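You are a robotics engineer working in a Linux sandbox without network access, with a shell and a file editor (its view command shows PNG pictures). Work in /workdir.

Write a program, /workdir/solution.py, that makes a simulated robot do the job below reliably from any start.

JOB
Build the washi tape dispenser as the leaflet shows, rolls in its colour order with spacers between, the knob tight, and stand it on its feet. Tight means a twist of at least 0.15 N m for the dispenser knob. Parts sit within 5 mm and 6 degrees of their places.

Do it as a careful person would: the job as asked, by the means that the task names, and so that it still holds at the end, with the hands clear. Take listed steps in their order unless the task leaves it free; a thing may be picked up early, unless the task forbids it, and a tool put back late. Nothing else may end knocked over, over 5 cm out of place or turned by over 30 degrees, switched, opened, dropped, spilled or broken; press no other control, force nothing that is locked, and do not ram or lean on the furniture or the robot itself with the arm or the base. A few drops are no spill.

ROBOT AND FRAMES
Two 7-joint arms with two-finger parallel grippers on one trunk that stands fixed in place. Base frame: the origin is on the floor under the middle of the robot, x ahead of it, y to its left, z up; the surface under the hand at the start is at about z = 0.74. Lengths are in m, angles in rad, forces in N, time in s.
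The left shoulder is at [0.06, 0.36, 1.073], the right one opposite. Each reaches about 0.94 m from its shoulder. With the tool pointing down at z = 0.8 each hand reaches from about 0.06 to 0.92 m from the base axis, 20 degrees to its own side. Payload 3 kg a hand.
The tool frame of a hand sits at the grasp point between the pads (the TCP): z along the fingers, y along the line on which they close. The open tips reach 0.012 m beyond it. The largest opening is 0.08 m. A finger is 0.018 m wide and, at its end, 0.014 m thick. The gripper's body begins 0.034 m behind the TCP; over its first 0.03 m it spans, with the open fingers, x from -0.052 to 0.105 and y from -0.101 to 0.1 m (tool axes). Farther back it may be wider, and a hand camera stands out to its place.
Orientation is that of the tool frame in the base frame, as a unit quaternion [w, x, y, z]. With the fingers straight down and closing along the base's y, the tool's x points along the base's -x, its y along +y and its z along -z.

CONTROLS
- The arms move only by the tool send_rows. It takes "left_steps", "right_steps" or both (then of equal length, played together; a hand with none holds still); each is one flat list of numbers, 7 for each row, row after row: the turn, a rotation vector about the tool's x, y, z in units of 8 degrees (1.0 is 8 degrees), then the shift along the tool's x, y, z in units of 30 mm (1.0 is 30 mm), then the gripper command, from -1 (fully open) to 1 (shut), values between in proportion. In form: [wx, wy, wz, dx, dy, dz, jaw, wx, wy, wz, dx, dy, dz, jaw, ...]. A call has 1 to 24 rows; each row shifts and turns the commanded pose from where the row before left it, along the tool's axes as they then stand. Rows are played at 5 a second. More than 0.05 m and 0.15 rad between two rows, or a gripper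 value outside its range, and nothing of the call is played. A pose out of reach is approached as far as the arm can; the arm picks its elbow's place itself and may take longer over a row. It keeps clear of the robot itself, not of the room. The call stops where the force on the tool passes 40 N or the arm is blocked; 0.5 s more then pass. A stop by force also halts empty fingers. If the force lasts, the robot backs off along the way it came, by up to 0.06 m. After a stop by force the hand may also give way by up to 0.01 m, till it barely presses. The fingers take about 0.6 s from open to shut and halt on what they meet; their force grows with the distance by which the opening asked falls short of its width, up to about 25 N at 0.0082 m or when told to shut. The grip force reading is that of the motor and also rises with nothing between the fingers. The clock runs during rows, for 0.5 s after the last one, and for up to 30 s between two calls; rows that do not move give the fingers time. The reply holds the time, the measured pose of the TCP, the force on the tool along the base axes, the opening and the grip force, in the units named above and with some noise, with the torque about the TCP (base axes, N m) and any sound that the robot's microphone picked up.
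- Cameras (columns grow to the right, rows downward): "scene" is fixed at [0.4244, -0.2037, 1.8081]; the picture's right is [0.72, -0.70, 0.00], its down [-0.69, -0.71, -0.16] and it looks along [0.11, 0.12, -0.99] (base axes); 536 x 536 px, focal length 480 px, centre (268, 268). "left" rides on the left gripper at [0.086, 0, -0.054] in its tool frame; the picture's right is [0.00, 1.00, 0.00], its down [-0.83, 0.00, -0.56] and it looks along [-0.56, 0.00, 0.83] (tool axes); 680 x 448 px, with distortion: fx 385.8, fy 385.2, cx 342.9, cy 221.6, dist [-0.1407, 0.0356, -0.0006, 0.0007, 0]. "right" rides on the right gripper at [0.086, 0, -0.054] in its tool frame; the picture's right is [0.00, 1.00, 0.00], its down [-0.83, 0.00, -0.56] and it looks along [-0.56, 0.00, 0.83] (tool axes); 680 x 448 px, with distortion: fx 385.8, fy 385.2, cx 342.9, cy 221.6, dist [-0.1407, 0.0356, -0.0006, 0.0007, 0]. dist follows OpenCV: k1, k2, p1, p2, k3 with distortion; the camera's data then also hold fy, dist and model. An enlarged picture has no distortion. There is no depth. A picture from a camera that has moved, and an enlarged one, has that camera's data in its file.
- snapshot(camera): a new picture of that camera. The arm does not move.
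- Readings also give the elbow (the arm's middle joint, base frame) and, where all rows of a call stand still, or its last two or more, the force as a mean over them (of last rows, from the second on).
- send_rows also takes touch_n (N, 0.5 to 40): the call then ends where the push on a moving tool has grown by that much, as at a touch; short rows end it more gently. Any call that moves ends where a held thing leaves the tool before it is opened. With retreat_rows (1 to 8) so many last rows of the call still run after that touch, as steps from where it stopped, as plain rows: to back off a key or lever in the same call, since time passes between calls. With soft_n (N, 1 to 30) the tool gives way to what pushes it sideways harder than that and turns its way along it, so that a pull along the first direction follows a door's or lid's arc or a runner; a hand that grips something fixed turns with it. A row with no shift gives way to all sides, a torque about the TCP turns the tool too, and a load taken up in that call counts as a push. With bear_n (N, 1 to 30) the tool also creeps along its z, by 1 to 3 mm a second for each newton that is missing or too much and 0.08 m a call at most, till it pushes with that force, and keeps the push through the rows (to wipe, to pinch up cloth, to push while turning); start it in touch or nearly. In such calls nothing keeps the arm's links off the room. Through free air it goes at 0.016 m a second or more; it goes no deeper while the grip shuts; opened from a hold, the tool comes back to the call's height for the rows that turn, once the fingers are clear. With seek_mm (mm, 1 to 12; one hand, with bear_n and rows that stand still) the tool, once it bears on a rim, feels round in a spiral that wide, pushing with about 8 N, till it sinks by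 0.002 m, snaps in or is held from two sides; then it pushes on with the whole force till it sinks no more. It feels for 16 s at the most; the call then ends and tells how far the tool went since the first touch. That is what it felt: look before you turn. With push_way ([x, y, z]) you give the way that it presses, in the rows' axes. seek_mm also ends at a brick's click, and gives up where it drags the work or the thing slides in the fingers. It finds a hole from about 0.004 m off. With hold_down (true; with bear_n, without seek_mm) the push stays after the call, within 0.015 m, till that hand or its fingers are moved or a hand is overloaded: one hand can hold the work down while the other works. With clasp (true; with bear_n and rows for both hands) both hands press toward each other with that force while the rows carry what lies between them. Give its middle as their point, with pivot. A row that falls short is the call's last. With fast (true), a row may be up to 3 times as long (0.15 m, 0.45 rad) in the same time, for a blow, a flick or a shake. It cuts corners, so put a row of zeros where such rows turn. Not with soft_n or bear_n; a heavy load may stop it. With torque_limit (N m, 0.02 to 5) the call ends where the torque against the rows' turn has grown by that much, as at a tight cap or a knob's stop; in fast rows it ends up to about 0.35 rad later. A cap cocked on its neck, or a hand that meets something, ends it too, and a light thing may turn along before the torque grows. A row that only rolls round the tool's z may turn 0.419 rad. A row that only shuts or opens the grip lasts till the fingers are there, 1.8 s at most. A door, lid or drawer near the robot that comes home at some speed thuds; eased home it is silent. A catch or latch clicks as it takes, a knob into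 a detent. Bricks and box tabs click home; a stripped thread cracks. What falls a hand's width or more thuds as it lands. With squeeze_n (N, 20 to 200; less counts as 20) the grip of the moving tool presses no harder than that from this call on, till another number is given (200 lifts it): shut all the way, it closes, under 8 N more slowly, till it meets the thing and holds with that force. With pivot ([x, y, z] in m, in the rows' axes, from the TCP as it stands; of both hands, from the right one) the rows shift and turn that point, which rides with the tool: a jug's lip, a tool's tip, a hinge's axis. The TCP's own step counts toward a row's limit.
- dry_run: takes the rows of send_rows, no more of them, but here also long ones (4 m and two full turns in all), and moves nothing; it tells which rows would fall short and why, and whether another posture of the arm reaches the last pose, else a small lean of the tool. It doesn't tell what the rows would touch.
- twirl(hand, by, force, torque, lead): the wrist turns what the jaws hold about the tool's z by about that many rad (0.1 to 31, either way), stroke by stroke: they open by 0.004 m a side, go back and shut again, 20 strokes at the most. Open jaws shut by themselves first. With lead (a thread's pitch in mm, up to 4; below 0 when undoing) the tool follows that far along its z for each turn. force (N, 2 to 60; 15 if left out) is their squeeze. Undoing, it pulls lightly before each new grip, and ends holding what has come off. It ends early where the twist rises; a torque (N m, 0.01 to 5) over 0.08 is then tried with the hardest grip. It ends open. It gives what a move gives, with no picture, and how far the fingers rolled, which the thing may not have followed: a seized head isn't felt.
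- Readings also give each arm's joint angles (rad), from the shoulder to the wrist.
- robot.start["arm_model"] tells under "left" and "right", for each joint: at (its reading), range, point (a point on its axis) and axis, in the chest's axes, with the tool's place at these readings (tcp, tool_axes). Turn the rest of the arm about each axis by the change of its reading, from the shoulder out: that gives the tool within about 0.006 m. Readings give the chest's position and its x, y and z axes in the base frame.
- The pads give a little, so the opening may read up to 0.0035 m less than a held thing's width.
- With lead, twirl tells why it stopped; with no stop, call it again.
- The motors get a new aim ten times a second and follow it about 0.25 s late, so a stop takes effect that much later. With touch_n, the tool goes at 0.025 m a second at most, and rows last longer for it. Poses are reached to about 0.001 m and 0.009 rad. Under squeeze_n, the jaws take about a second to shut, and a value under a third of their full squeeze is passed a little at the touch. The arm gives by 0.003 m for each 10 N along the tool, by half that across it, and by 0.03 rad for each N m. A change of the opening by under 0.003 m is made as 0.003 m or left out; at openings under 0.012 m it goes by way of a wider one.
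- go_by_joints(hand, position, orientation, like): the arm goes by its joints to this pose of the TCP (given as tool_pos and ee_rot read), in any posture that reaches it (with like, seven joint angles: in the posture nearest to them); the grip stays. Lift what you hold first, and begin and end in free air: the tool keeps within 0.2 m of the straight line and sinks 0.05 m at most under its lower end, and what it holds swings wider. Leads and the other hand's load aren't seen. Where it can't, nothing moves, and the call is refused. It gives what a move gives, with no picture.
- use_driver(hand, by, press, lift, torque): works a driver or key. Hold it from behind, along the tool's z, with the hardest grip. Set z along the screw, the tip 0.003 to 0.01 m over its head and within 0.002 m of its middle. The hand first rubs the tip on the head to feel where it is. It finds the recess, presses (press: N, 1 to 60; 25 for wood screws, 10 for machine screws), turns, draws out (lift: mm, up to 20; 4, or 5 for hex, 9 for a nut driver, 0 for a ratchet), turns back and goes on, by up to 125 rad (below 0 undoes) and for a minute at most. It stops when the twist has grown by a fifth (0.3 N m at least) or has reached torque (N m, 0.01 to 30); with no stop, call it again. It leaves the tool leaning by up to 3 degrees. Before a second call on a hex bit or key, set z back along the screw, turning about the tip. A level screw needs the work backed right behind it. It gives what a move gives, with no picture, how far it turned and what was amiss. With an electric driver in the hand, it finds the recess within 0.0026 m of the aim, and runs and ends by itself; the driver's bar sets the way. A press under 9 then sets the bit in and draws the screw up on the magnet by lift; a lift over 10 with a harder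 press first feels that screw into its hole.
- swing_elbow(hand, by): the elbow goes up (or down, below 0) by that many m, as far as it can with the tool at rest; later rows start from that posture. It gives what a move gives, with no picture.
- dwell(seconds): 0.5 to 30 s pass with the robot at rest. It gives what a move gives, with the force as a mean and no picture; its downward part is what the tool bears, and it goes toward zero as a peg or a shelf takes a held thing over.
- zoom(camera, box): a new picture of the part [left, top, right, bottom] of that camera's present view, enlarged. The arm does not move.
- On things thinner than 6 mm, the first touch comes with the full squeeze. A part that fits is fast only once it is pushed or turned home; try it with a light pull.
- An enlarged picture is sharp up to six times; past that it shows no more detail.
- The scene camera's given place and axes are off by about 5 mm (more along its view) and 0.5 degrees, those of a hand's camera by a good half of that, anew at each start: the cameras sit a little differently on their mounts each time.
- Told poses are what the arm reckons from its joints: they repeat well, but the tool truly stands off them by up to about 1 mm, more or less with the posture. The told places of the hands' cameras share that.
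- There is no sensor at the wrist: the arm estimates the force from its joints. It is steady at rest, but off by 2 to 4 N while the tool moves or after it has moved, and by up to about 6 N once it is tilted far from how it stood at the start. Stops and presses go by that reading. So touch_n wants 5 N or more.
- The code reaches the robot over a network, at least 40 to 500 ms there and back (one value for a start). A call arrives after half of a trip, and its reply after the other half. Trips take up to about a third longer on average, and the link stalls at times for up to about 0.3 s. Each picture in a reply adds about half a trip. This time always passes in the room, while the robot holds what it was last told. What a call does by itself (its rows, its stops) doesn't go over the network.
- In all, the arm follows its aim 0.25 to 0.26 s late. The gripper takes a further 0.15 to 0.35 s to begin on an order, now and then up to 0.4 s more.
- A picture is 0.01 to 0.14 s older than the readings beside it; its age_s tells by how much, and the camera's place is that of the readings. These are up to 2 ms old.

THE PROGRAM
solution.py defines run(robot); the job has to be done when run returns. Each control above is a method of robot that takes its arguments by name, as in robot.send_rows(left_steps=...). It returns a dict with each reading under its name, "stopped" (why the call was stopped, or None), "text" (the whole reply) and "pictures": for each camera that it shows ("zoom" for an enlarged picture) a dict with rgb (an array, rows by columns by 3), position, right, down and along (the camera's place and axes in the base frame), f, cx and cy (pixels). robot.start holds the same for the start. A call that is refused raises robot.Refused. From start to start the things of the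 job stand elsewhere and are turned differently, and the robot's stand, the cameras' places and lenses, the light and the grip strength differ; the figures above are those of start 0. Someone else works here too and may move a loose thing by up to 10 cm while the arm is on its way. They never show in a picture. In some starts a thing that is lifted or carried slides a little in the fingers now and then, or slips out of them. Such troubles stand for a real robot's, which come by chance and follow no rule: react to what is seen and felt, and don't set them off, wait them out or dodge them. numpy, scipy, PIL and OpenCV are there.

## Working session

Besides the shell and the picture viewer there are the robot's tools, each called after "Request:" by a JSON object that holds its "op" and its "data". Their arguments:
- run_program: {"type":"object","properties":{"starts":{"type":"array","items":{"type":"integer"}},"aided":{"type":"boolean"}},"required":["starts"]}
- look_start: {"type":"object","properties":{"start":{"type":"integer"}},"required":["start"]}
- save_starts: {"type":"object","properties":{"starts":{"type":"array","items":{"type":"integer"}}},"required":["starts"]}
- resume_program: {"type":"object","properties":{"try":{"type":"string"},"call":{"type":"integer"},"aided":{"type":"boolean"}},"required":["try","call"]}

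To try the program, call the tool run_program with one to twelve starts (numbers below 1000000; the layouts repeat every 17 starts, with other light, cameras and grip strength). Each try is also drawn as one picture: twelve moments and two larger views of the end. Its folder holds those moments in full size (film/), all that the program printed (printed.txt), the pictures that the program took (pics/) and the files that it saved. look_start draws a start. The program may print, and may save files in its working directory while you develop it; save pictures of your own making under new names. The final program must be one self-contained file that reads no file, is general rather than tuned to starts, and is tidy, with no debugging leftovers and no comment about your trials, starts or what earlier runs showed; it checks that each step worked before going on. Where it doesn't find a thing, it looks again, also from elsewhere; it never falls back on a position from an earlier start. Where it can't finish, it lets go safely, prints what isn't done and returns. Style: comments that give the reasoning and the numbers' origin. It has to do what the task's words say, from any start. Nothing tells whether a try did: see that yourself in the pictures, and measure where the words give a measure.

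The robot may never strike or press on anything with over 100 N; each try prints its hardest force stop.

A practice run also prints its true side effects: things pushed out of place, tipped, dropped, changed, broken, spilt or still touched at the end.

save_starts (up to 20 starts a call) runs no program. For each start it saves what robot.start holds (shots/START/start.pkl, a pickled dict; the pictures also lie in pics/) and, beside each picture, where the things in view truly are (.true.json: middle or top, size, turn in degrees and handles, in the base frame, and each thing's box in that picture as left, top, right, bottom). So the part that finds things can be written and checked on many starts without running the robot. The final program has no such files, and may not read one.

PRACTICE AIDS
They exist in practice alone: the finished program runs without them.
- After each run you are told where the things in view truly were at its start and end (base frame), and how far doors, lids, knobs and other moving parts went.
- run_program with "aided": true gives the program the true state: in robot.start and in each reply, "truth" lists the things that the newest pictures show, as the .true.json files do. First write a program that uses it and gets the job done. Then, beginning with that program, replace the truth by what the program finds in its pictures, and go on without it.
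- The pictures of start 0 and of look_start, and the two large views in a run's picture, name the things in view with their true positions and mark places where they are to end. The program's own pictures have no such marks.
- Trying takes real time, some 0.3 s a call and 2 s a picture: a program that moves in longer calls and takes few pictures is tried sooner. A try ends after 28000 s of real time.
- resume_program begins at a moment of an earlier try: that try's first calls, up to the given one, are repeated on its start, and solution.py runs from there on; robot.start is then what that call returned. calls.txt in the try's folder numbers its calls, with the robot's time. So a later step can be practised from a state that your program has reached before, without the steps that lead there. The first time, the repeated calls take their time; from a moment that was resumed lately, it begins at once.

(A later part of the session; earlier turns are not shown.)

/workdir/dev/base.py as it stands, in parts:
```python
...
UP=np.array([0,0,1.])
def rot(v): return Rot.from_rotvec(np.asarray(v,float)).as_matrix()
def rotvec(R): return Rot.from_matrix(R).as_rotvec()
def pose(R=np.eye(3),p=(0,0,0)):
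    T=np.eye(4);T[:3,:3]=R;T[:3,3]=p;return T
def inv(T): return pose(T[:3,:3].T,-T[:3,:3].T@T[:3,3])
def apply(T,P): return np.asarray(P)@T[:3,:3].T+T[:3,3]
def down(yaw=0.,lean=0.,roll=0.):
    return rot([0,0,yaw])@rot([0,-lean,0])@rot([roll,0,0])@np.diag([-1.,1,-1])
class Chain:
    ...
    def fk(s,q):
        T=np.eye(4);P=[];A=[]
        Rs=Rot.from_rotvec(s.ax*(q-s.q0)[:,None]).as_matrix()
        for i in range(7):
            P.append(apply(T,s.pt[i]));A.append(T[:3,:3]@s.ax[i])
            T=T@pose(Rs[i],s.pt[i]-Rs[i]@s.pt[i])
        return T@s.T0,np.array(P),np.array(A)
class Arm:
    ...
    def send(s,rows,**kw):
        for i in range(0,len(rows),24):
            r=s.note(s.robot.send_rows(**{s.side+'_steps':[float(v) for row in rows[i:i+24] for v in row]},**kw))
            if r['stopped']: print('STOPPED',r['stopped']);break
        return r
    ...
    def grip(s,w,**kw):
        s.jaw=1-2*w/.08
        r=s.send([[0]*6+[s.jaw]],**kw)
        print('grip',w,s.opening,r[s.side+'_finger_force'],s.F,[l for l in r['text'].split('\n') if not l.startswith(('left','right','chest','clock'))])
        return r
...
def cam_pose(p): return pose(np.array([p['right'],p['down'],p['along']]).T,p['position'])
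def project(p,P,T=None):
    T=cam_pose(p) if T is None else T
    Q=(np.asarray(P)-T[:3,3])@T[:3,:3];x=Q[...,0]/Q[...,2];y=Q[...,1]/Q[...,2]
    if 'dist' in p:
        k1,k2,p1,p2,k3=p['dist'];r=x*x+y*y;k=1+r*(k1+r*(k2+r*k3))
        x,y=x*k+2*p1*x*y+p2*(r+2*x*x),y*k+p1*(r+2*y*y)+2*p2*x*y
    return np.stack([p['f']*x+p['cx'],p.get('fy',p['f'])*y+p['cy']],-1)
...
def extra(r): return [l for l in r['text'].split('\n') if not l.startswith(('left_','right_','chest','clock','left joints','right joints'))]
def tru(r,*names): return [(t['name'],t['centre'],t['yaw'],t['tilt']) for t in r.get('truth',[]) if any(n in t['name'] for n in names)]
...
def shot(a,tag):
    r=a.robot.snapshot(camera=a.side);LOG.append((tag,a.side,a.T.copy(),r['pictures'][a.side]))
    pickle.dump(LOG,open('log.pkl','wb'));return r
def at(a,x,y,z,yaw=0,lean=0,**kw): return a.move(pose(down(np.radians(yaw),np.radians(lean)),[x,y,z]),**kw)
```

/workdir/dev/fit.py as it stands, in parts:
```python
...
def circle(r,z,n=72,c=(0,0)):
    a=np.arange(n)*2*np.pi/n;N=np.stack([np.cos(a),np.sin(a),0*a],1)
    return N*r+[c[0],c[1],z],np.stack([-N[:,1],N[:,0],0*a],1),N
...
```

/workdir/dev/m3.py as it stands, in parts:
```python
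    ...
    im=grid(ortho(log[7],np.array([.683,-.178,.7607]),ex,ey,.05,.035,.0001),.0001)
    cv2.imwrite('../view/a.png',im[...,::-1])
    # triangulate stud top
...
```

Request:
{"op": "resume_program", "data": {"try": "005_start1", "call": 217, "aided": true}}

```text
start 1: the program crashed; ended at 402 s after 4 calls; force stops 0; side effects: wa knob is still touched; picture: runs/006_start1/film.png
truly, at the start (base frame, m): dispenser axle middle [0.556, 0.09, 0.808], turned 51.0 degrees; pink washi roll middle [0.586, 0.367, 0.751], turned -85.0 degrees; spacer disc middle [0.529, -0.088, 0.753], turned -96.0 degrees; orange washi roll middle [0.499, 0.44, 0.751], turned -85.0 degrees; spacer disc middle [0.521, -0.167, 0.753], turned -96.0 degrees; yellow washi roll middle [0.593, 0.288, 0.751], turned -85.0 degrees; spacer disc middle [0.513, -0.247, 0.753], turned -96.0 degrees; green washi roll middle [0.514, 0.28, 0.751], turned -85.0 degrees; spacer disc middle [0.609, -0.096, 0.753], turned -96.0 degrees; blue washi roll middle [0.579, 0.447, 0.751], turned -85.0 degrees; spacer disc middle [0.601, -0.175, 0.753], turned -96.0 degrees; purple washi roll middle [0.506, 0.36, 0.751], turned -85.0 degrees; tape rail middle [0.663, 0.425, 0.809], turned -85.0 degrees; dispenser side middle [0.683, -0.179, 0.756], turned 174.0 degrees; dispenser knob middle [0.672, 0.33, 0.753], turned -85.0 degrees; grey tape tray middle [0.588, 0.368, 0.757], turned -85.0 degrees
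truly, at the end (base frame, m): dispenser axle middle [0.552, 0.107, 0.808], turned 161.0 degrees; pink washi roll middle [0.549, 0.094, 0.756], turned 26.0 degrees; spacer disc middle [0.55, 0.094, 0.765], turned 15.0 degrees; orange washi roll middle [0.55, 0.094, 0.774], turned 26.0 degrees; spacer disc middle [0.549, 0.095, 0.783], turned 13.0 degrees; yellow washi roll middle [0.55, 0.094, 0.792], turned 25.0 degrees; spacer disc middle [0.549, 0.094, 0.801], turned 14.0 degrees; spacer disc middle [0.549, 0.094, 0.804], turned 3.0 degrees; blue washi roll middle [0.55, 0.095, 0.813], turned 26.0 degrees; spacer disc middle [0.549, 0.094, 0.822], turned 15.0 degrees; tape rail middle [0.436, 0.049, 0.746], turned -45.0 degrees; dispenser side middle [0.551, 0.107, 0.861], turned 166.0 degrees; dispenser knob middle [0.549, 0.094, 0.88], turned -42.0 degrees; green spacer tray middle [0.593, -0.174, 0.746], turned -96.0 degrees; grey tape tray middle [0.589, 0.368, 0.757], turned -86.0 degrees; dispenser leaflet middle [0.918, 0.152, 0.873], turned -83.0 degrees
left at [0.5459 0.096  0.8976] err mm [-0.3  0.5  0.6] deg [-0.34  0.    0.23] F [ 0.1 -0.8  0.2] M [0.06 0.04 0.04] open 0.0294 q [ 0.065  0.295  0.431  2.206 -0.188  0.672  0.63 ]
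STOPPED stopped in row 5 (left hand): the force on the tool changed by as much as was asked; the commanded pose now lies on the row's line, as far along as the tool got
left at [0.546  0.0952 0.8874] err mm [-0.2 -0.3  7.4] deg [-0.11  0.    0.11] F [-0.9 -1.5  1.4] M [0.19 0.03 0.05] open 0.0294 q [ 0.075  0.318  0.421  2.206 -0.208  0.653  0.644]
touch [0.546  0.0952 0.8874] q7 0.644 F [-0.9 -1.5  1.4] M [0.19 0.03 0.05] open 0.0294 ["stopped in row 5 (left hand): the force on the tool changed by as much as was asked; the commanded pose now lies on the row's line, as far along as the tool got"] t 348.1
    [('dispenser axle', [0.531, 0.094, 0.808], -89.0, 0), ('dispenser knob', [0.544, 0.096, 0.88], -176.0, 0)]
Traceback (most recent call last):
  File "solution.py", line 11, in run
    r=a.note(robot.twirl(hand='left',by=25,lead=1.0,force=15));st('twirl',r)
             ~~~~~~~~~~~^^^^^^^^^^^^^^^^^^^^^^^^^^^^^^^^^^^^^
Refused: the controller broke the call off; the robot may have moved
```

```bash
cd /workdir; cat runs/006*/printed.txt | cut -c1-450 | head -70
```

```text
left at [0.5459 0.096  0.8976] err mm [-0.3  0.5  0.6] deg [-0.34  0.    0.23] F [ 0.1 -0.8  0.2] M [0.06 0.04 0.04] open 0.0294 q [ 0.065  0.295  0.431  2.206 -0.188  0.672  0.63 ]
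STOPPED stopped in row 5 (left hand): the force on the tool changed by as much as was asked; the commanded pose now lies on the row's line, as far along as the tool got
left at [0.546  0.0952 0.8874] err mm [-0.2 -0.3  7.4] deg [-0.11  0.    0.11] F [-0.9 -1.5  1.4] M [0.19 0.03 0.05] open 0.0294 q [ 0.075  0.318  0.421  2.206 -0.208  0.653  0.644]
touch [0.546  0.0952 0.8874] q7 0.644 F [-0.9 -1.5  1.4] M [0.19 0.03 0.05] open 0.0294 ["stopped in row 5 (left hand): the force on the tool changed by as much as was asked; the commanded pose now lies on the row's line, as far along as the tool got"] t 348.1
    [('dispenser axle', [0.531, 0.094, 0.808], -89.0, 0), ('dispenser knob', [0.544, 0.096, 0.88], -176.0, 0)]
Traceback (most recent call last):
  File "solution.py", line 11, in run
    r=a.note(robot.twirl(hand='left',by=25,lead=1.0,force=15));st('twirl',r)
             ~~~~~~~~~~~^^^^^^^^^^^^^^^^^^^^^^^^^^^^^^^^^^^^^
Refused: the controller broke the call off; the robot may have moved
```

```bash
cd /workdir
cd dev; cat > ortho.py <<'E'
from base import *
ims=[]
for i in range(17):
    s=pickle.load(open(f'/workdir/shots/{i}/start.pkl','rb'))
    res=.003;Y,X=np.meshgrid(np.arange(.6,-.6,-res),np.arange(1.1,.3,-res));P=np.stack([X,Y,X*0+.742],-1)
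    out=np.zeros(P.shape,np.uint8)
    for c in('scene','right','left'):
        p=s['pictures'][c];u=project(p,P).astype(np.float32);q=apply(inv(cam_pose(p)),P)
        ok=(u[...,0]>0)&(u[...,1]>0)&(u[...,0]<p['rgb'].shape[1]-1)&(u[...,1]<(535 if c=='scene' else 325))&(abs(q[...,0]/q[...,2])<1.1)
        out[ok]=cv2.remap(p['rgb'],u[...,0],u[...,1],1)[ok]
    for sy in(.36,-.36): cv2.circle(out,(int((.6-sy)/res),int((1.1-.06)/res)),int(.77/res),(255,0,0),1)
    cv2.putText(out,str(i),(5,20),0,.7,(255,255,0),2)
    ims.append(out)
ims=[ims[i] for i in [0,1,2,3,5,6,9,10,11,12,13,14,15,16,4,7]]
cv2.imwrite('../view/a.png',np.vstack([np.hstack(ims[i:i+4]) for i in range(0,16,4)])[...,::-1])
E
python3 ortho.py
```

```text
(no output)
```

View /workdir/view/a.png

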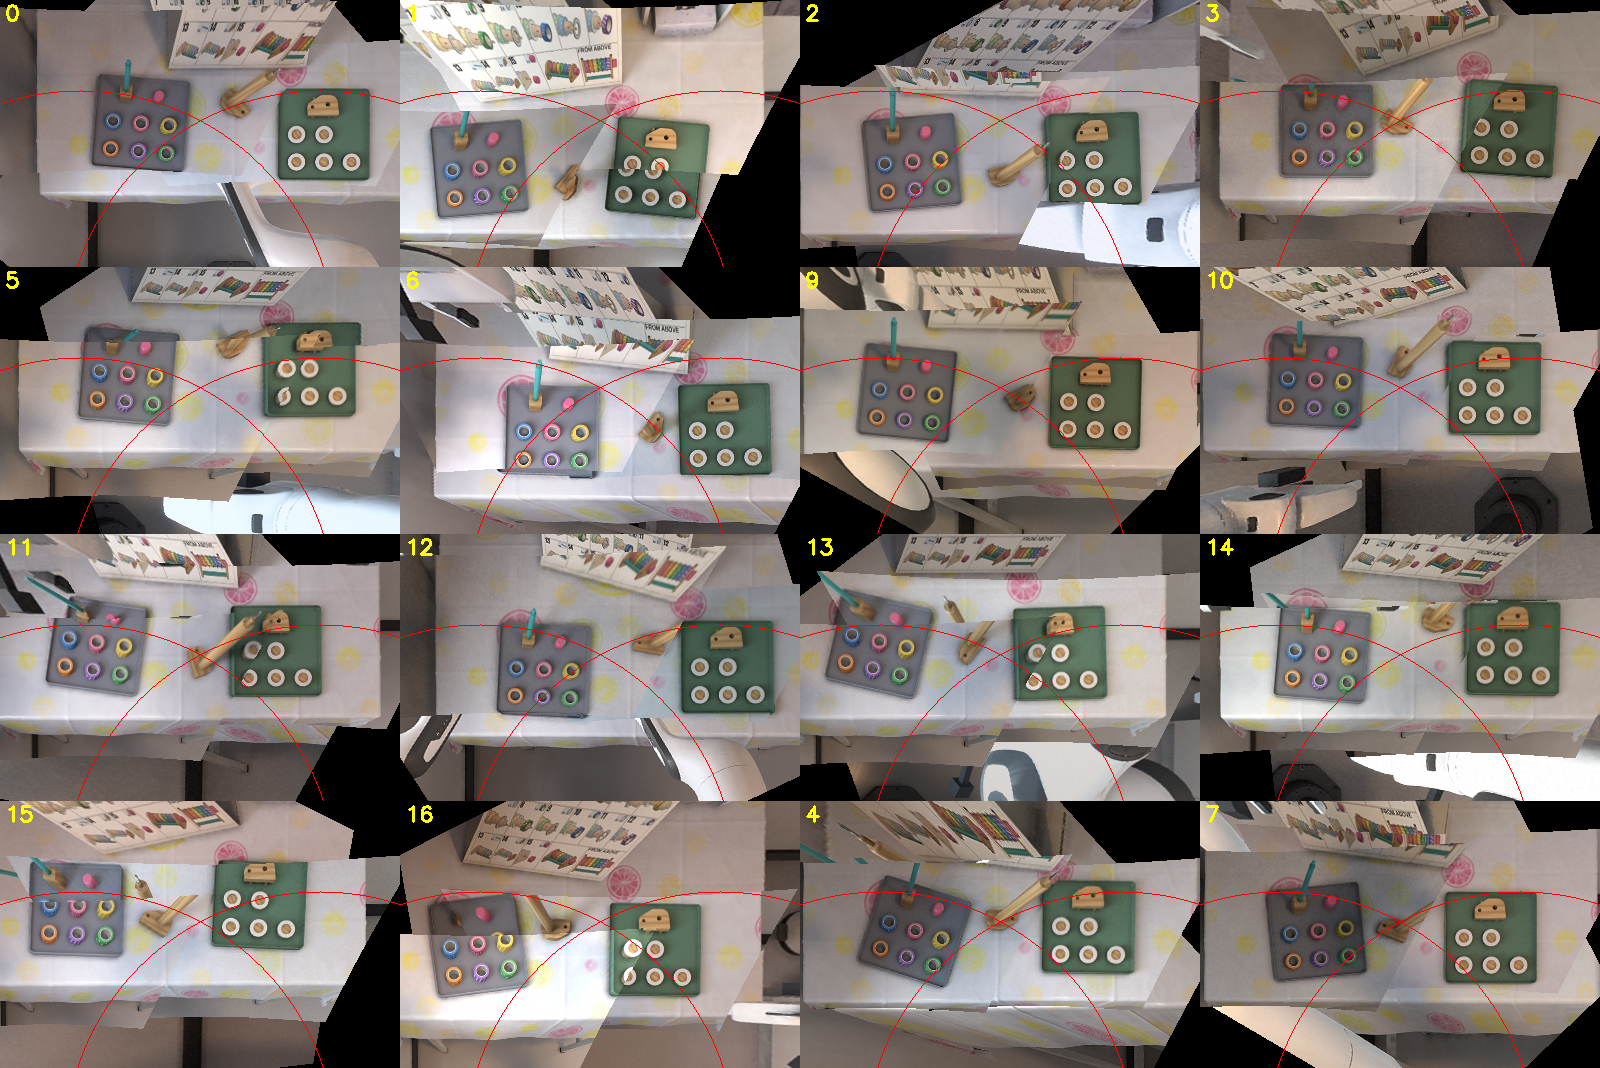

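```bash
cd /workdir/dev; cat >> base.py <<'E'
def ik(ch,T,q,n=40,k=.3):
    q=q.copy();mid=ch.lim.mean(1);half=(ch.lim[:,1]-ch.lim[:,0])/2
    for it in range(n):
        A,P,X=ch.fk(q);e=np.r_[T[:3,3]-A[:3,3],.3*rotvec(T[:3,:3]@A[:3,:3].T)]
        J=np.vstack([np.cross(X,A[:3,3]-P).T,.3*X.T]);Jp=J.T@np.linalg.inv(J@J.T+1e-4*np.eye(6))
        g=-k*((q-mid)/half)**5*(it<n-5)
        d=Jp@e+(np.eye(7)-Jp@J)@g;d*=min(1,.3/(abs(d).max()+1e-9))
        q=np.clip(q+d,*ch.lim.T);q[3]=max(q[3],.48)
    return q,np.linalg.norm(e)
E
cat > su.py <<'E'
from base import *
s=pickle.load(open('/workdir/shots/0/start.pkl','rb'))
ch=Chain(s['arm_model']['right'],np.array(s['chest position']))
az=np.radians(28)
def path(r,phi,lean,flip):
    ax=np.array([.06+r*np.cos(az),-.36+r*np.sin(az),.74]);d=az+np.radians(phi);t=np.array([np.cos(d),np.sin(d),0]);piv=ax+.03*t
    R=down(d,np.radians(lean))@(rot([0,0,np.pi]) if flip else np.eye(3));G=pose(R,ax+[0,0,.137])
    out=[]
    for a in np.radians(np.arange(0,91,15)):
        Q=rot(np.cross(UP,t)*a);out.append(pose(Q,piv-Q@piv)@G)
    return out
for flip in (0,):
  for lean in (45,60,72):
    for r in (.58,.66,.74):
        row=[]
        for phi in (-120,-105,-90,-75,-60,-45,45,60,75,90,105,120):
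            Ts=path(r,phi,lean,flip);q=ch.q0.copy();yaw=28+phi+180*flip;yaw=(yaw+120)%360-120
            for f in(.25,.5,.75): q,_=ik(ch,pose(down(np.radians(yaw*f))@(rot([0,0,0])),Ts[0][:3,3]),q,8)
            m=9
            for T in Ts:
                q,e=ik(ch,T,q,25);m=min(m,(q-ch.lim[:,0]).min(),(ch.lim[:,1]-q).min(),q[3]-.48) if e<.001 else -1
                if m<0:break
            row.append(m)
        print(flip,lean,r,np.round(row,2))
E
time python3 su.py
```

```text
0 45 0.58 [ 0.24  0.32  0.35  0.34 -1.   -1.   -1.   -1.    0.69  0.88  0.87  0.74]
0 45 0.66 [ 0.17  0.3   0.39 -1.   -1.   -1.   -1.   -1.   -1.    0.67  0.77  0.69]
0 45 0.74 [-1.    0.2  -1.   -1.   -1.   -1.   -1.   -1.   -1.   -1.    0.35 -1.  ]
0 60 0.58 [ 0.18  0.26  0.29  0.26 -1.   -1.   -1.    0.66  0.83  0.9   0.85  0.75]
0 60 0.66 [ 0.1   0.22  0.3   0.37 -1.   -1.   -1.   -1.    0.46  0.7   0.64  0.48]
0 60 0.74 [-1.   -1.    0.26 -1.   -1.   -1.   -1.   -1.   -1.    0.3  -1.   -1.  ]
0 72 0.58 [ 0.14  0.19  0.21  0.11 -1.   -1.    0.26  0.55  0.75  0.78  0.73  0.65]
0 72 0.66 [ 0.04  0.16  0.22  0.27 -1.   -1.   -1.   -1.    0.6   0.61  0.54  0.02]
0 72 0.74 [-1.   -1.    0.18 -1.   -1.   -1.   -1.   -1.   -1.    0.43 -1.   -1.  ]
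real	0m3.268s
user	0m3.438s
sys	0m0.036s
```

```bash
cd /workdir
cat > solution.py <<'E'
import sys; sys.path.insert(0,'/workdir/dev')
from base import *
def run(robot):
    L,R=Arm(robot,'left'),Arm(robot,'right')
    off={'left':np.array([.0009,-.001]),'right':np.array([0,.0011])}
    ax=np.array([.5443,.0963])
    a=R;a.jaw=-1;th=-95.74;X=rot([0,0,np.radians(th)])[:2,:2];hole=np.array([.68421,-.19090]);c=hole+X@[-.007,-.002]
    at(a,*c,.85,th);at(a,*c,.7655,th,step=.02);a.grip(0,squeeze_n=20)
    at(a,*c,.93,th);at(a,.55,0,.93,20);g=ax+off['right']+rot([0,0,np.radians(141)])[:2,:2]@[-.007,-.002];at(a,*g,.93,141);at(a,*g,.885,141,step=.02)
    r=at(a,*g,.868,141,step=.005,touch_n=6);print(tru(shot(a,'sidein'),'axle','side'))
    a.grip(.075);at(a,*g,.93,141,step=.02)
    at(a,.52,-.18,.95)
    a=L;a.jaw=-.3;c=np.array([.672,.330])+off['left']
    at(a,*c,.95,90);at(a,*c,.79,90);at(a,*c,.7585,90,step=.02);a.grip(0,squeeze_n=20)
    x=np.array([.5457,.0955])
    at(a,*c,.93,90);at(a,*x,.93,70);at(a,*x,.897,70,step=.02)
    def st(tag,r,pic=False):
        print(tag,a.T[:3,3],'q7',a.q[6],'F',a.F,'M',a.M,'open',a.opening,r['left_finger_force'],extra(r),'t',r['clock'])
        if pic: print('   ',tru(shot(a,tag),'axle','knob','side'))
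    r=at(a,*x,.880,70,step=.003,touch_n=6);st('touch',r,True)
    tight=0
    for k in range(12):
        n=int((a.q[6]+3.4)/.4)
        r=a.send([[0,0,0,0,0,0,1]]*2+[[0,0,.4/np.radians(8),0,0,0,1]]*n,bear_n=10,torque_limit=.2,squeeze_n=200);st('turn%d'%k,r)
        stopped=r['stopped']
        a.jaw=0;r=a.send([[0,0,0,0,0,0,0]]);z=a.T[2,3]
        n=int((1.9-a.q[6])/.4)
        r=a.send([[0,0,-.4/np.radians(8),0,0,0,0]]*n+[[0,0,0,0,0,0,0]]);st('back',r,True)
        r=a.send([[0,0,0,0,0,0,1]]);st('shut',r)
        if stopped: tight+=1
        if tight==2: break
    for tq in(.3,.45):
        r=a.send([[0,0,0,0,0,0,1]]*3+[[0,0,.3,0,0,0,1]]*16,bear_n=20,torque_limit=tq);st('final',r,True)
        r=a.send([[0,0,0,0,0,0,1]]*3);st('rest',r)
    a.grip(.045);at(a,*x,.95,0)
E
```

```text
(no output)
```

Request:
{"op": "run_program", "data": {"starts": [1], "aided": true}}

```text
start 1: the program ran to its end; ended at 131 s after 59 calls; force stops 0; side effects: none; picture: runs/007_start1/film.png
truly, at the start (base frame, m): dispenser axle middle [0.556, 0.09, 0.808], turned 51.0 degrees; pink washi roll middle [0.586, 0.367, 0.751], turned -85.0 degrees; spacer disc middle [0.529, -0.088, 0.753], turned -96.0 degrees; orange washi roll middle [0.499, 0.44, 0.751], turned -85.0 degrees; spacer disc middle [0.521, -0.167, 0.753], turned -96.0 degrees; yellow washi roll middle [0.593, 0.288, 0.751], turned -85.0 degrees; spacer disc middle [0.513, -0.247, 0.753], turned -96.0 degrees; green washi roll middle [0.514, 0.28, 0.751], turned -85.0 degrees; spacer disc middle [0.609, -0.096, 0.753], turned -96.0 degrees; blue washi roll middle [0.579, 0.447, 0.751], turned -85.0 degrees; spacer disc middle [0.601, -0.175, 0.753], turned -96.0 degrees; purple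 washi roll middle [0.506, 0.36, 0.751], turned -85.0 degrees; tape rail middle [0.663, 0.425, 0.809], turned -85.0 degrees; dispenser side middle [0.683, -0.179, 0.756], turned 174.0 degrees; dispenser knob middle [0.672, 0.33, 0.753], turned -85.0 degrees; grey tape tray middle [0.588, 0.368, 0.757], turned -85.0 degrees
truly, at the end (base frame, m): dispenser axle middle [0.537, 0.087, 0.808], turned -68.0 degrees; spacer disc middle [0.529, -0.088, 0.753], turned -96.0 degrees; spacer disc middle [0.521, -0.167, 0.753], turned -96.0 degrees; yellow washi roll middle [0.593, 0.288, 0.751], turned -85.0 degrees; spacer disc middle [0.513, -0.247, 0.753], turned -96.0 degrees; spacer disc middle [0.609, -0.096, 0.753], turned -96.0 degrees; spacer disc middle [0.601, -0.175, 0.753], turned -96.0 degrees; dispenser side middle [0.537, 0.101, 0.861], turned -134.0 degrees; dispenser knob middle [0.548, 0.094, 0.877], turned 164.0 degrees; green spacer tray middle [0.603, -0.176, 0.746], turned -96.0 degrees; grey tape tray middle [0.588, 0.368, 0.757], turned -85.0 degrees; dispenser leaflet middle [0.918, 0.152, 0.873], turned -83.0 degrees
.236 F [ 1.  -1.   7.9] M [ 0.24  0.21 -0.04] open 0.0403 0.1 [] t 90.0
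    [('dispenser axle', [0.54, 0.105, 0.808], -151.0, 0), ('dispenser side', [0.536, 0.09, 0.861], -76.0, 0), ('dispenser knob', [0.548, 0.095, 0.878], -39.0, 0)]
shut [0.5472 0.0936 0.8782] q7 1.236 F [ 1.5 -2.   7.4] M [ 0.28  0.1  -0.02] open 0.029 35.6 [] t 91.7
turn4 [0.5462 0.093  0.878 ] q7 -2.81 F [-0.7 -2.3  9.3] M [ 0.22  0.03 -0.01] open 0.029 36.0 [] t 97.1
back [0.5476 0.0937 0.8781] q7 1.215 F [-0.2 -2.4  9.4] M [0.14 0.12 0.02] open 0.0399 0.1 [] t 102.2
    [('dispenser axle', [0.555, 0.082, 0.808], 15.0, 0), ('dispenser side', [0.537, 0.09, 0.861], -81.0, 0), ('dispenser knob', [0.549, 0.093, 0.878], 78.0, 0)]
shut [0.5479 0.0934 0.8784] q7 1.213 F [ 0.5 -3.2  9.6] M [ 0.22  0.09 -0.03] open 0.029 36.4 [] t 103.9
STOPPED stopped in row 11 (left hand): the torque grew by the amount asked; the commanded pose is now the measured one
turn5 [0.547  0.0939 0.8779] q7 -1.984 F [ 2.3 -0.8  0.4] M [-0.04  0.17  0.01] open 0.029 36.2 ['stopped in row 11 (left hand): the torque grew by the amount asked; the commanded pose is now the measured one'] t 108.7
back [0.5475 0.0934 0.8781] q7 1.34 F [ 0.6 -2.6 -1.4] M [ 0.13  0.15 -0.12] open 0.0403 0.1 [] t 112.6
    [('dispenser axle', [0.535, 0.087, 0.808], -65.0, 0), ('dispenser side', [0.535, 0.086, 0.861], -61.0, 0), ('dispenser knob', [0.546, 0.094, 0.877], -118.0, 0)]
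shut [0.5474 0.0935 0.8781] q7 1.347 F [ 0.2 -3.2 -0.9] M [ 0.21  0.15 -0.11] open 0.029 35.3 [] t 114.3
final [0.5486 0.0923 0.8779] q7 0.717 F [-4.2 -2.1 18.7] M [ 0.07 -0.1  -0.02] open 0.029 36.1 [] t 119.2
    [('dispenser axle', [0.536, 0.086, 0.808], -66.0, 0), ('dispenser side', [0.534, 0.092, 0.861], -96.0, 0), ('dispenser knob', [0.547, 0.093, 0.877], -157.0, 0)]
rest [0.5487 0.0923 0.8779] q7 0.717 F [-4.1 -2.  18.5] M [ 0.12 -0.1  -0.02] open 0.029 36.5 [] t 120.9
final [0.5489 0.0921 0.8778] q7 0.094 F [-3.1 -1.3 21.6] M [0.01 0.43 0.08] open 0.029 36.1 [] t 125.4
    [('dispenser axle', [0.537, 0.087, 0.808], -68.0, 0), ('dispenser side', [0.537, 0.101, 0.861], -134.0, 0), ('dispenser knob', [0.548, 0.094, 0.877], 164.0, 0)]
rest [0.549  0.0921 0.8778] q7 0.094 F [-3.2 -1.2 21.4] M [0.   0.4  0.05] open 0.029 36.1 [] t 127.1
grip 0.045 0.0448 0.0 [ 0.  -1.2 -0.9] []
left at [0.5439 0.0969 0.9384] err mm [ -1.8   1.4 -11.6] deg [ 0.23  0.23 -0.23] F [-0.3 -2.6 -2.7] M [ 0.23  0.01 -0.15] open 0.0448 q [ 0.211  0.195  0.291  2.196 -0.084  0.764  0.553]
```

```bash
cd /workdir; cat runs/007*/printed.txt | grep -v "t at \|^shut\|STOPPED" | cut -c1-330 | head -70
```

```text
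grip 0 0.0549 22.1 [-0.5 -1.   0.9] []
[('dispenser axle', [0.556, 0.09, 0.808], 51.0, 0), ('dispenser side', [0.556, 0.091, 0.861], 51.0, 0)]
grip 0.075 0.0752 0.0 [ 0.8 -0.6  1.4] []
grip 0 0.0294 18.4 [ 0.3 -1.8  1. ] []
touch [0.546  0.0947 0.8911] q7 1.862 F [ 0.5 -0.2 -1.7] M [ 0.08  0.07 -0.02] open 0.0294 18.2 ["stopped in row 4 (left hand): the force on the tool changed by as much as was asked; the commanded pose now lies on the row's line, as far along as the tool got"] t 43.1
    [('dispenser axle', [0.557, 0.089, 0.811], 51.0, 0), ('dispenser side', [0.557, 0.089, 0.864], 51.0, 0), ('dispenser knob', [0.546, 0.096, 0.884], -104.0, 0)]
turn0 [0.5464 0.0947 0.8869] q7 -2.897 F [ 1.  -2.   9.9] M [0.14 0.16 0.02] open 0.029 34.8 [] t 50.0
back [0.5462 0.0946 0.8825] q7 1.091 F [-0.3 -1.1 -0.4] M [ 0.05 -0.08 -0.08] open 0.0399 0.1 [] t 54.7
    [('dispenser axle', [0.558, 0.089, 0.808], 50.0, 0), ('dispenser side', [0.557, 0.089, 0.861], 50.0, 0), ('dispenser knob', [0.547, 0.096, 0.879], -41.0, 0)]
turn1 [0.5471 0.0937 0.882 ] q7 -2.363 F [-0.2 -2.6  0.9] M [ 0.14 -0.09 -0.02] open 0.029 36.3 ['stopped in row 12 (left hand): the torque grew by the amount asked; the commanded pose is now the measured one'] t 61.6
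back [0.5469 0.0938 0.8818] q7 1.288 F [ 0.7 -2.1  0.5] M [ 0.16  0.14 -0.05] open 0.0403 0.1 [] t 65.9
    [('dispenser axle', [0.558, 0.088, 0.808], 51.0, 0), ('dispenser side', [0.557, 0.088, 0.861], 52.0, 0), ('dispenser knob', [0.547, 0.094, 0.879], 102.0, 0)]
turn2 [0.5475 0.0934 0.8806] q7 -2.751 F [ 1.5 -1.9 11.3] M [ 0.19  0.04 -0.13] open 0.029 35.9 [] t 72.9
back [0.5472 0.0938 0.8781] q7 1.262 F [-0.6 -1.1  4.2] M [ 0.19 -0.13 -0.04] open 0.0403 0.1 [] t 78.1
    [('dispenser axle', [0.559, 0.088, 0.808], 51.0, 0), ('dispenser side', [0.535, 0.092, 0.861], -87.0, 0), ('dispenser knob', [0.548, 0.095, 0.878], -149.0, 0)]
turn3 [0.5468 0.0933 0.8781] q7 -2.77 F [-0.7 -1.2  8.2] M [-0.04 -0.1   0.  ] open 0.029 36.4 [] t 85.1
back [0.5481 0.0941 0.8783] q7 1.236 F [ 1.  -1.   7.9] M [ 0.24  0.21 -0.04] open 0.0403 0.1 [] t 90.0
    [('dispenser axle', [0.54, 0.105, 0.808], -151.0, 0), ('dispenser side', [0.536, 0.09, 0.861], -76.0, 0), ('dispenser knob', [0.548, 0.095, 0.878], -39.0, 0)]
turn4 [0.5462 0.093  0.878 ] q7 -2.81 F [-0.7 -2.3  9.3] M [ 0.22  0.03 -0.01] open 0.029 36.0 [] t 97.1
back [0.5476 0.0937 0.8781] q7 1.215 F [-0.2 -2.4  9.4] M [0.14 0.12 0.02] open 0.0399 0.1 [] t 102.2
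    [('dispenser axle', [0.555, 0.082, 0.808], 15.0, 0), ('dispenser side', [0.537, 0.09, 0.861], -81.0, 0), ('dispenser knob', [0.549, 0.093, 0.878], 78.0, 0)]
turn5 [0.547  0.0939 0.8779] q7 -1.984 F [ 2.3 -0.8  0.4] M [-0.04  0.17  0.01] open 0.029 36.2 ['stopped in row 11 (left hand): the torque grew by the amount asked; the commanded pose is now the measured one'] t 108.7
back [0.5475 0.0934 0.8781] q7 1.34 F [ 0.6 -2.6 -1.4] M [ 0.13  0.15 -0.12] open 0.0403 0.1 [] t 112.6
    [('dispenser axle', [0.535, 0.087, 0.808], -65.0, 0), ('dispenser side', [0.535, 0.086, 0.861], -61.0, 0), ('dispenser knob', [0.546, 0.094, 0.877], -118.0, 0)]
final [0.5486 0.0923 0.8779] q7 0.717 F [-4.2 -2.1 18.7] M [ 0.07 -0.1  -0.02] open 0.029 36.1 [] t 119.2
    [('dispenser axle', [0.536, 0.086, 0.808], -66.0, 0), ('dispenser side', [0.534, 0.092, 0.861], -96.0, 0), ('dispenser knob', [0.547, 0.093, 0.877], -157.0, 0)]
rest [0.5487 0.0923 0.8779] q7 0.717 F [-4.1 -2.  18.5] M [ 0.12 -0.1  -0.02] open 0.029 36.5 [] t 120.9
final [0.5489 0.0921 0.8778] q7 0.094 F [-3.1 -1.3 21.6] M [0.01 0.43 0.08] open 0.029 36.1 [] t 125.4
    [('dispenser axle', [0.537, 0.087, 0.808], -68.0, 0), ('dispenser side', [0.537, 0.101, 0.861], -134.0, 0), ('dispenser knob', [0.548, 0.094, 0.877], 164.0, 0)]
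rest [0.549  0.0921 0.8778] q7 0.094 F [-3.2 -1.2 21.4] M [0.   0.4  0.05] open 0.029 36.1 [] t 127.1
grip 0.045 0.0448 0.0 [ 0.  -1.2 -0.9] []
```

```bash
cd /workdir
sed -n 14,26p runs/007_start1/calls.txt
cat > solution.py <<'E'
import sys; sys.path.insert(0,'/workdir/dev')
from base import *
def run(robot):
    a=Arm(robot,'left');a.jaw=1
    x=np.array([.5457,.0955]);U=np.radians(8)
    def st(tag,r,pic=False):
        print(tag,a.T[:3,3],'q7',a.q[6],'F',a.F,'Mz',a.M[2],'open',a.opening,extra(r),'t',r['clock'])
        if pic: print('   ',tru(shot(a,tag),'axle','knob','side'))
    r=at(a,*x,.884,70,step=.003);st('on',r,True)
    r=a.grip(.04);st('open',r,True)
    def stroke(k,press,n=None,w=.41,z=.8825):
        yaw=np.degrees(np.arctan2(-a.T[1,0],-a.T[0,0]))
        m=int((1.9-a.q[6])/.41);a.jaw=0
        d=a.T[:3,:3].T@(np.r_[x,z]-a.T[:3,3])/.03
        a.send([[0,0,0,*d,0]]+[[0,0,-.41/U,0,0,0,0]]*m+[[0,0,0,0,0,0,1]],squeeze_n=200);a.jaw=1
        st('shut',a.r)
        n=n or int((a.q[6]+3.45)/w)
        r=a.send([[0,0,0,0,0,press/.03,1]]+[[0,0,w/U,0,0,w/6283/.03,1]]*n+[[0,0,0,0,0,0,1]]*2);st('turn%d'%k,r,True)
        r=a.send([[0,0,0,0,0,-press/.03,1],[0,0,0,0,0,0,0]]);st('  up',r)
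    for k in range(9): stroke(k,.003)
    stroke(9,.006,12,.1)
    stroke(10,.009,12,.1)
E
```

```text
14 33.0 s send_rows
15 34.1 s send_rows
16 36.5 s send_rows
17 38.2 s send_rows
18 40.3 s send_rows
19 41.5 s send_rows
20 43.1 s send_rows
21 43.4 s snapshot
22 50.0 s send_rows
23 51.5 s send_rows
24 54.7 s send_rows
25 54.9 s snapshot
26 56.2 s send_rows
```

Request:
{"op": "resume_program", "data": {"try": "007_start1", "call": 19, "aided": true}}

```text
start 1: the program ran to its end; ended at 146 s after 48 calls; force stops 1, the hardest at 40 N; side effects: none; picture: runs/008_start1/film.png
truly, at the start (base frame, m): dispenser axle middle [0.556, 0.09, 0.808], turned 51.0 degrees; pink washi roll middle [0.586, 0.367, 0.751], turned -85.0 degrees; spacer disc middle [0.529, -0.088, 0.753], turned -96.0 degrees; orange washi roll middle [0.499, 0.44, 0.751], turned -85.0 degrees; spacer disc middle [0.521, -0.167, 0.753], turned -96.0 degrees; yellow washi roll middle [0.593, 0.288, 0.751], turned -85.0 degrees; spacer disc middle [0.513, -0.247, 0.753], turned -96.0 degrees; green washi roll middle [0.514, 0.28, 0.751], turned -85.0 degrees; spacer disc middle [0.609, -0.096, 0.753], turned -96.0 degrees; blue washi roll middle [0.579, 0.447, 0.751], turned -85.0 degrees; spacer disc middle [0.601, -0.175, 0.753], turned -96.0 degrees; purple washi roll middle [0.506, 0.36, 0.751], turned -85.0 degrees; tape rail middle [0.663, 0.425, 0.809], turned -85.0 degrees; dispenser side middle [0.683, -0.179, 0.756], turned 174.0 degrees; dispenser knob middle [0.672, 0.33, 0.753], turned -85.0 degrees; grey tape tray middle [0.588, 0.368, 0.757], turned -85.0 degrees
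truly, at the end (base frame, m): dispenser axle middle [0.542, 0.109, 0.808], turned -180.0 degrees; spacer disc middle [0.529, -0.088, 0.753], turned -96.0 degrees; spacer disc middle [0.521, -0.167, 0.753], turned -96.0 degrees; yellow washi roll middle [0.593, 0.288, 0.751], turned -85.0 degrees; spacer disc middle [0.513, -0.247, 0.753], turned -96.0 degrees; spacer disc middle [0.609, -0.096, 0.753], turned -96.0 degrees; spacer disc middle [0.601, -0.175, 0.753], turned -96.0 degrees; dispenser side middle [0.552, 0.107, 0.861], turned 138.0 degrees; dispenser knob middle [0.544, 0.096, 0.874], turned 19.0 degrees; green spacer tray middle [0.603, -0.176, 0.746], turned -96.0 degrees; grey tape tray middle [0.588, 0.368, 0.757], turned -85.0 degrees; dispenser leaflet middle [0.918, 0.152, 0.873], turned -83.0 degrees
 so far: 1, the hardest at 40 N'] t 107.2
    [('dispenser axle', [0.535, 0.091, 0.808], -77.0, 0), ('dispenser side', [0.535, 0.1, 0.861], -120.0, 3), ('dispenser knob', [0.547, 0.096, 0.876], -48.0, 0)]
  up [0.5467 0.0955 0.8818] q7 -2.728 F [ 1.3 -0.9  0. ] Mz 0.03 open 0.0403 ['stops so far: 1, the hardest at 40 N'] t 109.1
shut [0.5456 0.096  0.8822] q7 1.354 F [ 0.6 -3.4 -0.8] Mz -0.06 open 0.029 ['stops so far: 1, the hardest at 40 N'] t 113.3
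turn7 [0.5457 0.0954 0.8812] q7 -2.726 F [ 0.4 -0.6  6.9] Mz -0.04 open 0.029 ['stops so far: 1, the hardest at 40 N'] t 116.8
    [('dispenser axle', [0.533, 0.094, 0.808], -88.0, 0), ('dispenser side', [0.534, 0.103, 0.861], -130.0, 2), ('dispenser knob', [0.546, 0.096, 0.875], 54.0, 0)]
  up [0.5456 0.0952 0.8812] q7 -2.724 F [-0.7 -1.6  0.2] Mz -0.02 open 0.0403 ['stops so far: 1, the hardest at 40 N'] t 118.7
shut [0.5455 0.096  0.8826] q7 1.36 F [ 0.7 -2.6 -1. ] Mz -0.07 open 0.0287 ['stops so far: 1, the hardest at 40 N'] t 122.9
turn8 [0.5458 0.0957 0.8819] q7 -2.721 F [ 0.3 -0.5  7.8] Mz -0.02 open 0.0287 ['stops so far: 1, the hardest at 40 N'] t 126.4
    [('dispenser axle', [0.534, 0.095, 0.808], -95.0, 0), ('dispenser side', [0.536, 0.104, 0.861], -137.0, 0), ('dispenser knob', [0.546, 0.096, 0.874], 155.0, 0)]
  up [0.5453 0.0961 0.8819] q7 -2.719 F [ 0.4 -1.5 -1.5] Mz 0.02 open 0.0395 ['stops so far: 1, the hardest at 40 N'] t 128.1
shut [0.5456 0.0953 0.8823] q7 1.365 F [-0.5  0.   0.7] Mz 0.04 open 0.029 ['stops so far: 1, the hardest at 40 N'] t 132.2
turn9 [0.5472 0.0952 0.8818] q7 0.272 F [ 0.1 -2.8 13.4] Mz -0.07 open 0.029 ['stops so far: 1, the hardest at 40 N'] t 136.0
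    [('dispenser axle', [0.535, 0.1, 0.808], -115.0, 0), ('dispenser side', [0.54, 0.107, 0.861], -158.0, 0), ('dispenser knob', [0.547, 0.096, 0.874], 87.0, 0)]
  up [0.5458 0.0956 0.882 ] q7 0.267 F [ 0.4 -2.9 -0.3] Mz -0.12 open 0.0403 ['stops so far: 1, the hardest at 40 N'] t 137.9
shut [0.546  0.0951 0.8828] q7 1.382 F [-2.4 -1.7 -2.2] Mz -0.01 open 0.0287 ['stops so far: 1, the hardest at 40 N'] t 140.4
turn10 [0.5477 0.0941 0.8814] q7 0.311 F [ 0.2 -1.8 17.6] Mz -0.05 open 0.0287 ['stops so far: 1, the hardest at 40 N'] t 144.2
    [('dispenser axle', [0.545, 0.108, 0.808], -180.0, 0), ('dispenser side', [0.555, 0.106, 0.861], 138.0, 0), ('dispenser knob', [0.547, 0.095, 0.874], 19.0, 0)]
  up [0.5454 0.0948 0.8825] q7 0.304 F [ 0.2 -2.7 -1.1] Mz -0.14 open 0.0395 ['stops so far: 1, the hardest at 40 N'] t 146.1
```

```bash
cd /workdir; cat runs/008*/printed.txt | grep -v "STOPPED" | sed 's/dispenser //g' | cut -c1-230 | head -70
```

```text
left at [0.5462 0.0944 0.888 ] err mm [ 0.5 -1.1  4. ] deg [ 0.13 -0.19 -0.36] F [-2.6  1.8 10.1] M [-0.01  0.    0.02] open 0.0294 q [ 0.072  0.319  0.426  2.203 -0.22   0.658  1.869]
on [0.5462 0.0944 0.888 ] q7 1.869 F [-2.6  1.8 10.1] Mz 0.02 open 0.0294 [] t 43.2
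    [('axle', [0.558, 0.089, 0.808], 51.0, 0), ('side', [0.558, 0.089, 0.861], 51.0, 5), ('knob', [0.546, 0.096, 0.88], -104.0, 0)]
grip 0.04 0.0403 0.0 [-0.2  0.5  0.8] []
open [0.5462 0.0944 0.888 ] q7 1.869 F [-0.2  0.5  0.8] Mz 0.02 open 0.0403 [] t 45.6
    [('axle', [0.558, 0.089, 0.808], 51.0, 0), ('side', [0.558, 0.089, 0.861], 51.0, 5), ('knob', [0.546, 0.096, 0.88], -104.0, 0)]
shut [0.5456 0.0963 0.8786] q7 1.874 F [ 0.1 -1.7  0.2] Mz 0.08 open 0.0294 [] t 48.0
turn0 [0.5471 0.0955 0.878 ] q7 -1.25 F [ 0.2 -1.4  0.8] Mz -0.04 open 0.029 ['stops so far: 1, the hardest at 40 N', 'stopped in row 11 (left hand): the force on the tool passed its limit at 40 N (the readings are from after the 
    [('axle', [0.541, 0.087, 0.808], -44.0, 0), ('side', [0.536, 0.095, 0.861], -85.0, 0), ('knob', [0.548, 0.098, 0.88], 60.0, 0)]
  up [0.5472 0.0955 0.8813] q7 -1.253 F [ 0.1 -1.9 -0.3] Mz -0.17 open 0.0403 ['stops so far: 1, the hardest at 40 N'] t 52.5
shut [0.5462 0.0949 0.8826] q7 1.34 F [ 0.6 -1.5 -1.4] Mz -0.05 open 0.0294 ['stops so far: 1, the hardest at 40 N'] t 55.9
turn1 [0.5461 0.0945 0.8809] q7 -2.735 F [ 1.1 -0.7  7.9] Mz -0.09 open 0.029 ['stops so far: 1, the hardest at 40 N'] t 59.4
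    [('axle', [0.539, 0.085, 0.808], -48.0, 0), ('side', [0.534, 0.093, 0.861], -91.0, 0), ('knob', [0.547, 0.095, 0.879], 164.0, 0)]
  up [0.5457 0.095  0.8809] q7 -2.735 F [ 1. -1.  1.] Mz -0.1 open 0.0403 ['stops so far: 1, the hardest at 40 N'] t 61.3
shut [0.5459 0.0955 0.8826] q7 1.347 F [ 0.2 -1.   0.3] Mz 0.0 open 0.029 ['stops so far: 1, the hardest at 40 N'] t 65.4
turn2 [0.5461 0.0952 0.8816] q7 -2.73 F [ 1.3 -2.1  7.1] Mz -0.01 open 0.029 ['stops so far: 1, the hardest at 40 N'] t 69.0
    [('axle', [0.537, 0.087, 0.808], -53.0, 0), ('side', [0.534, 0.095, 0.861], -96.0, 0), ('knob', [0.546, 0.096, 0.878], -94.0, 0)]
  up [0.5457 0.0958 0.8819] q7 -2.73 F [ 0.8 -1.6  0.1] Mz -0.04 open 0.0403 ['stops so far: 1, the hardest at 40 N'] t 70.7
shut [0.5457 0.0953 0.8821] q7 1.346 F [ 0.2 -1.3  1.4] Mz 0.0 open 0.029 ['stops so far: 1, the hardest at 40 N'] t 75.0
turn3 [0.5464 0.0948 0.8816] q7 -2.731 F [-1.9 -2.1  8.7] Mz -0.04 open 0.029 ['stops so far: 1, the hardest at 40 N'] t 78.6
    [('axle', [0.537, 0.087, 0.808], -56.0, 0), ('side', [0.534, 0.095, 0.861], -99.0, 0), ('knob', [0.546, 0.095, 0.878], 8.0, 0)]
  up [0.5463 0.0947 0.8815] q7 -2.731 F [ 0.  -1.9  1.1] Mz -0.05 open 0.0399 ['stops so far: 1, the hardest at 40 N'] t 80.5
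shut [0.5453 0.0957 0.8823] q7 1.344 F [-0.7 -0.6  0.8] Mz -0.04 open 0.029 ['stops so far: 1, the hardest at 40 N'] t 84.6
turn4 [0.546  0.0957 0.8815] q7 -2.728 F [1.  0.3 9.3] Mz -0.1 open 0.029 ['stops so far: 1, the hardest at 40 N'] t 88.2
    [('axle', [0.535, 0.089, 0.808], -64.0, 0), ('side', [0.533, 0.098, 0.861], -105.0, 2), ('knob', [0.546, 0.096, 0.877], 109.0, 0)]
  up [0.5456 0.0954 0.8807] q7 -2.73 F [ 1.6 -1.9  1.8] Mz -0.04 open 0.0403 ['stops so far: 1, the hardest at 40 N'] t 90.1
shut [0.5459 0.0962 0.8833] q7 1.344 F [ 0.3 -3.2  0.6] Mz -0.02 open 0.029 ['stops so far: 1, the hardest at 40 N'] t 94.2
turn5 [0.546  0.0954 0.8824] q7 -2.733 F [ 0.4 -0.4  9.3] Mz -0.07 open 0.0287 ['stops so far: 1, the hardest at 40 N'] t 97.8
    [('axle', [0.536, 0.089, 0.808], -69.0, 0), ('side', [0.534, 0.098, 0.861], -111.0, 4), ('knob', [0.547, 0.096, 0.876], -149.0, 0)]
  up [0.5448 0.0959 0.8814] q7 -2.731 F [ 0.  -1.9  1.2] Mz 0.0 open 0.0399 ['stops so far: 1, the hardest at 40 N'] t 99.5
shut [0.5463 0.0958 0.8826] q7 1.347 F [-1.  -2.4  0.3] Mz -0.13 open 0.029 ['stops so far: 1, the hardest at 40 N'] t 103.6
turn6 [0.5471 0.0953 0.8818] q7 -2.728 F [-1.  -0.5  7.2] Mz -0.02 open 0.029 ['stops so far: 1, the hardest at 40 N'] t 107.2
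    [('axle', [0.535, 0.091, 0.808], -77.0, 0), ('side', [0.535, 0.1, 0.861], -120.0, 3), ('knob', [0.547, 0.096, 0.876], -48.0, 0)]
  up [0.5467 0.0955 0.8818] q7 -2.728 F [ 1.3 -0.9  0. ] Mz 0.03 open 0.0403 ['stops so far: 1, the hardest at 40 N'] t 109.1
shut [0.5456 0.096  0.8822] q7 1.354 F [ 0.6 -3.4 -0.8] Mz -0.06 open 0.029 ['stops so far: 1, the hardest at 40 N'] t 113.3
turn7 [0.5457 0.0954 0.8812] q7 -2.726 F [ 0.4 -0.6  6.9] Mz -0.04 open 0.029 ['stops so far: 1, the hardest at 40 N'] t 116.8
    [('axle', [0.533, 0.094, 0.808], -88.0, 0), ('side', [0.534, 0.103, 0.861], -130.0, 2), ('knob', [0.546, 0.096, 0.875], 54.0, 0)]
  up [0.5456 0.0952 0.8812] q7 -2.724 F [-0.7 -1.6  0.2] Mz -0.02 open 0.0403 ['stops so far: 1, the hardest at 40 N'] t 118.7
shut [0.5455 0.096  0.8826] q7 1.36 F [ 0.7 -2.6 -1. ] Mz -0.07 open 0.0287 ['stops so far: 1, the hardest at 40 N'] t 122.9
turn8 [0.5458 0.0957 0.8819] q7 -2.721 F [ 0.3 -0.5  7.8] Mz -0.02 open 0.0287 ['stops so far: 1, the hardest at 40 N'] t 126.4
    [('axle', [0.534, 0.095, 0.808], -95.0, 0), ('side', [0.536, 0.104, 0.861], -137.0, 0), ('knob', [0.546, 0.096, 0.874], 155.0, 0)]
  up [0.5453 0.0961 0.8819] q7 -2.719 F [ 0.4 -1.5 -1.5] Mz 0.02 open 0.0395 ['stops so far: 1, the hardest at 40 N'] t 128.1
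shut [0.5456 0.0953 0.8823] q7 1.365 F [-0.5  0.   0.7] Mz 0.04 open 0.029 ['stops so far: 1, the hardest at 40 N'] t 132.2
turn9 [0.5472 0.0952 0.8818] q7 0.272 F [ 0.1 -2.8 13.4] Mz -0.07 open 0.029 ['stops so far: 1, the hardest at 40 N'] t 136.0
    [('axle', [0.535, 0.1, 0.808], -115.0, 0), ('side', [0.54, 0.107, 0.861], -158.0, 0), ('knob', [0.547, 0.096, 0.874], 87.0, 0)]
  up [0.5458 0.0956 0.882 ] q7 0.267 F [ 0.4 -2.9 -0.3] Mz -0.12 open 0.0403 ['stops so far: 1, the hardest at 40 N'] t 137.9
shut [0.546  0.0951 0.8828] q7 1.382 F [-2.4 -1.7 -2.2] Mz -0.01 open 0.0287 ['stops so far: 1, the hardest at 40 N'] t 140.4
turn10 [0.5477 0.0941 0.8814] q7 0.311 F [ 0.2 -1.8 17.6] Mz -0.05 open 0.0287 ['stops so far: 1, the hardest at 40 N'] t 144.2
    [('axle', [0.545, 0.108, 0.808], -180.0, 0), ('side', [0.555, 0.106, 0.861], 138.0, 0), ('knob', [0.547, 0.095, 0.874], 19.0, 0)]
  up [0.5454 0.0948 0.8825] q7 0.304 F [ 0.2 -2.7 -1.1] Mz -0.14 open 0.0395 ['stops so far: 1, the hardest at 40 N'] t 146.1
```

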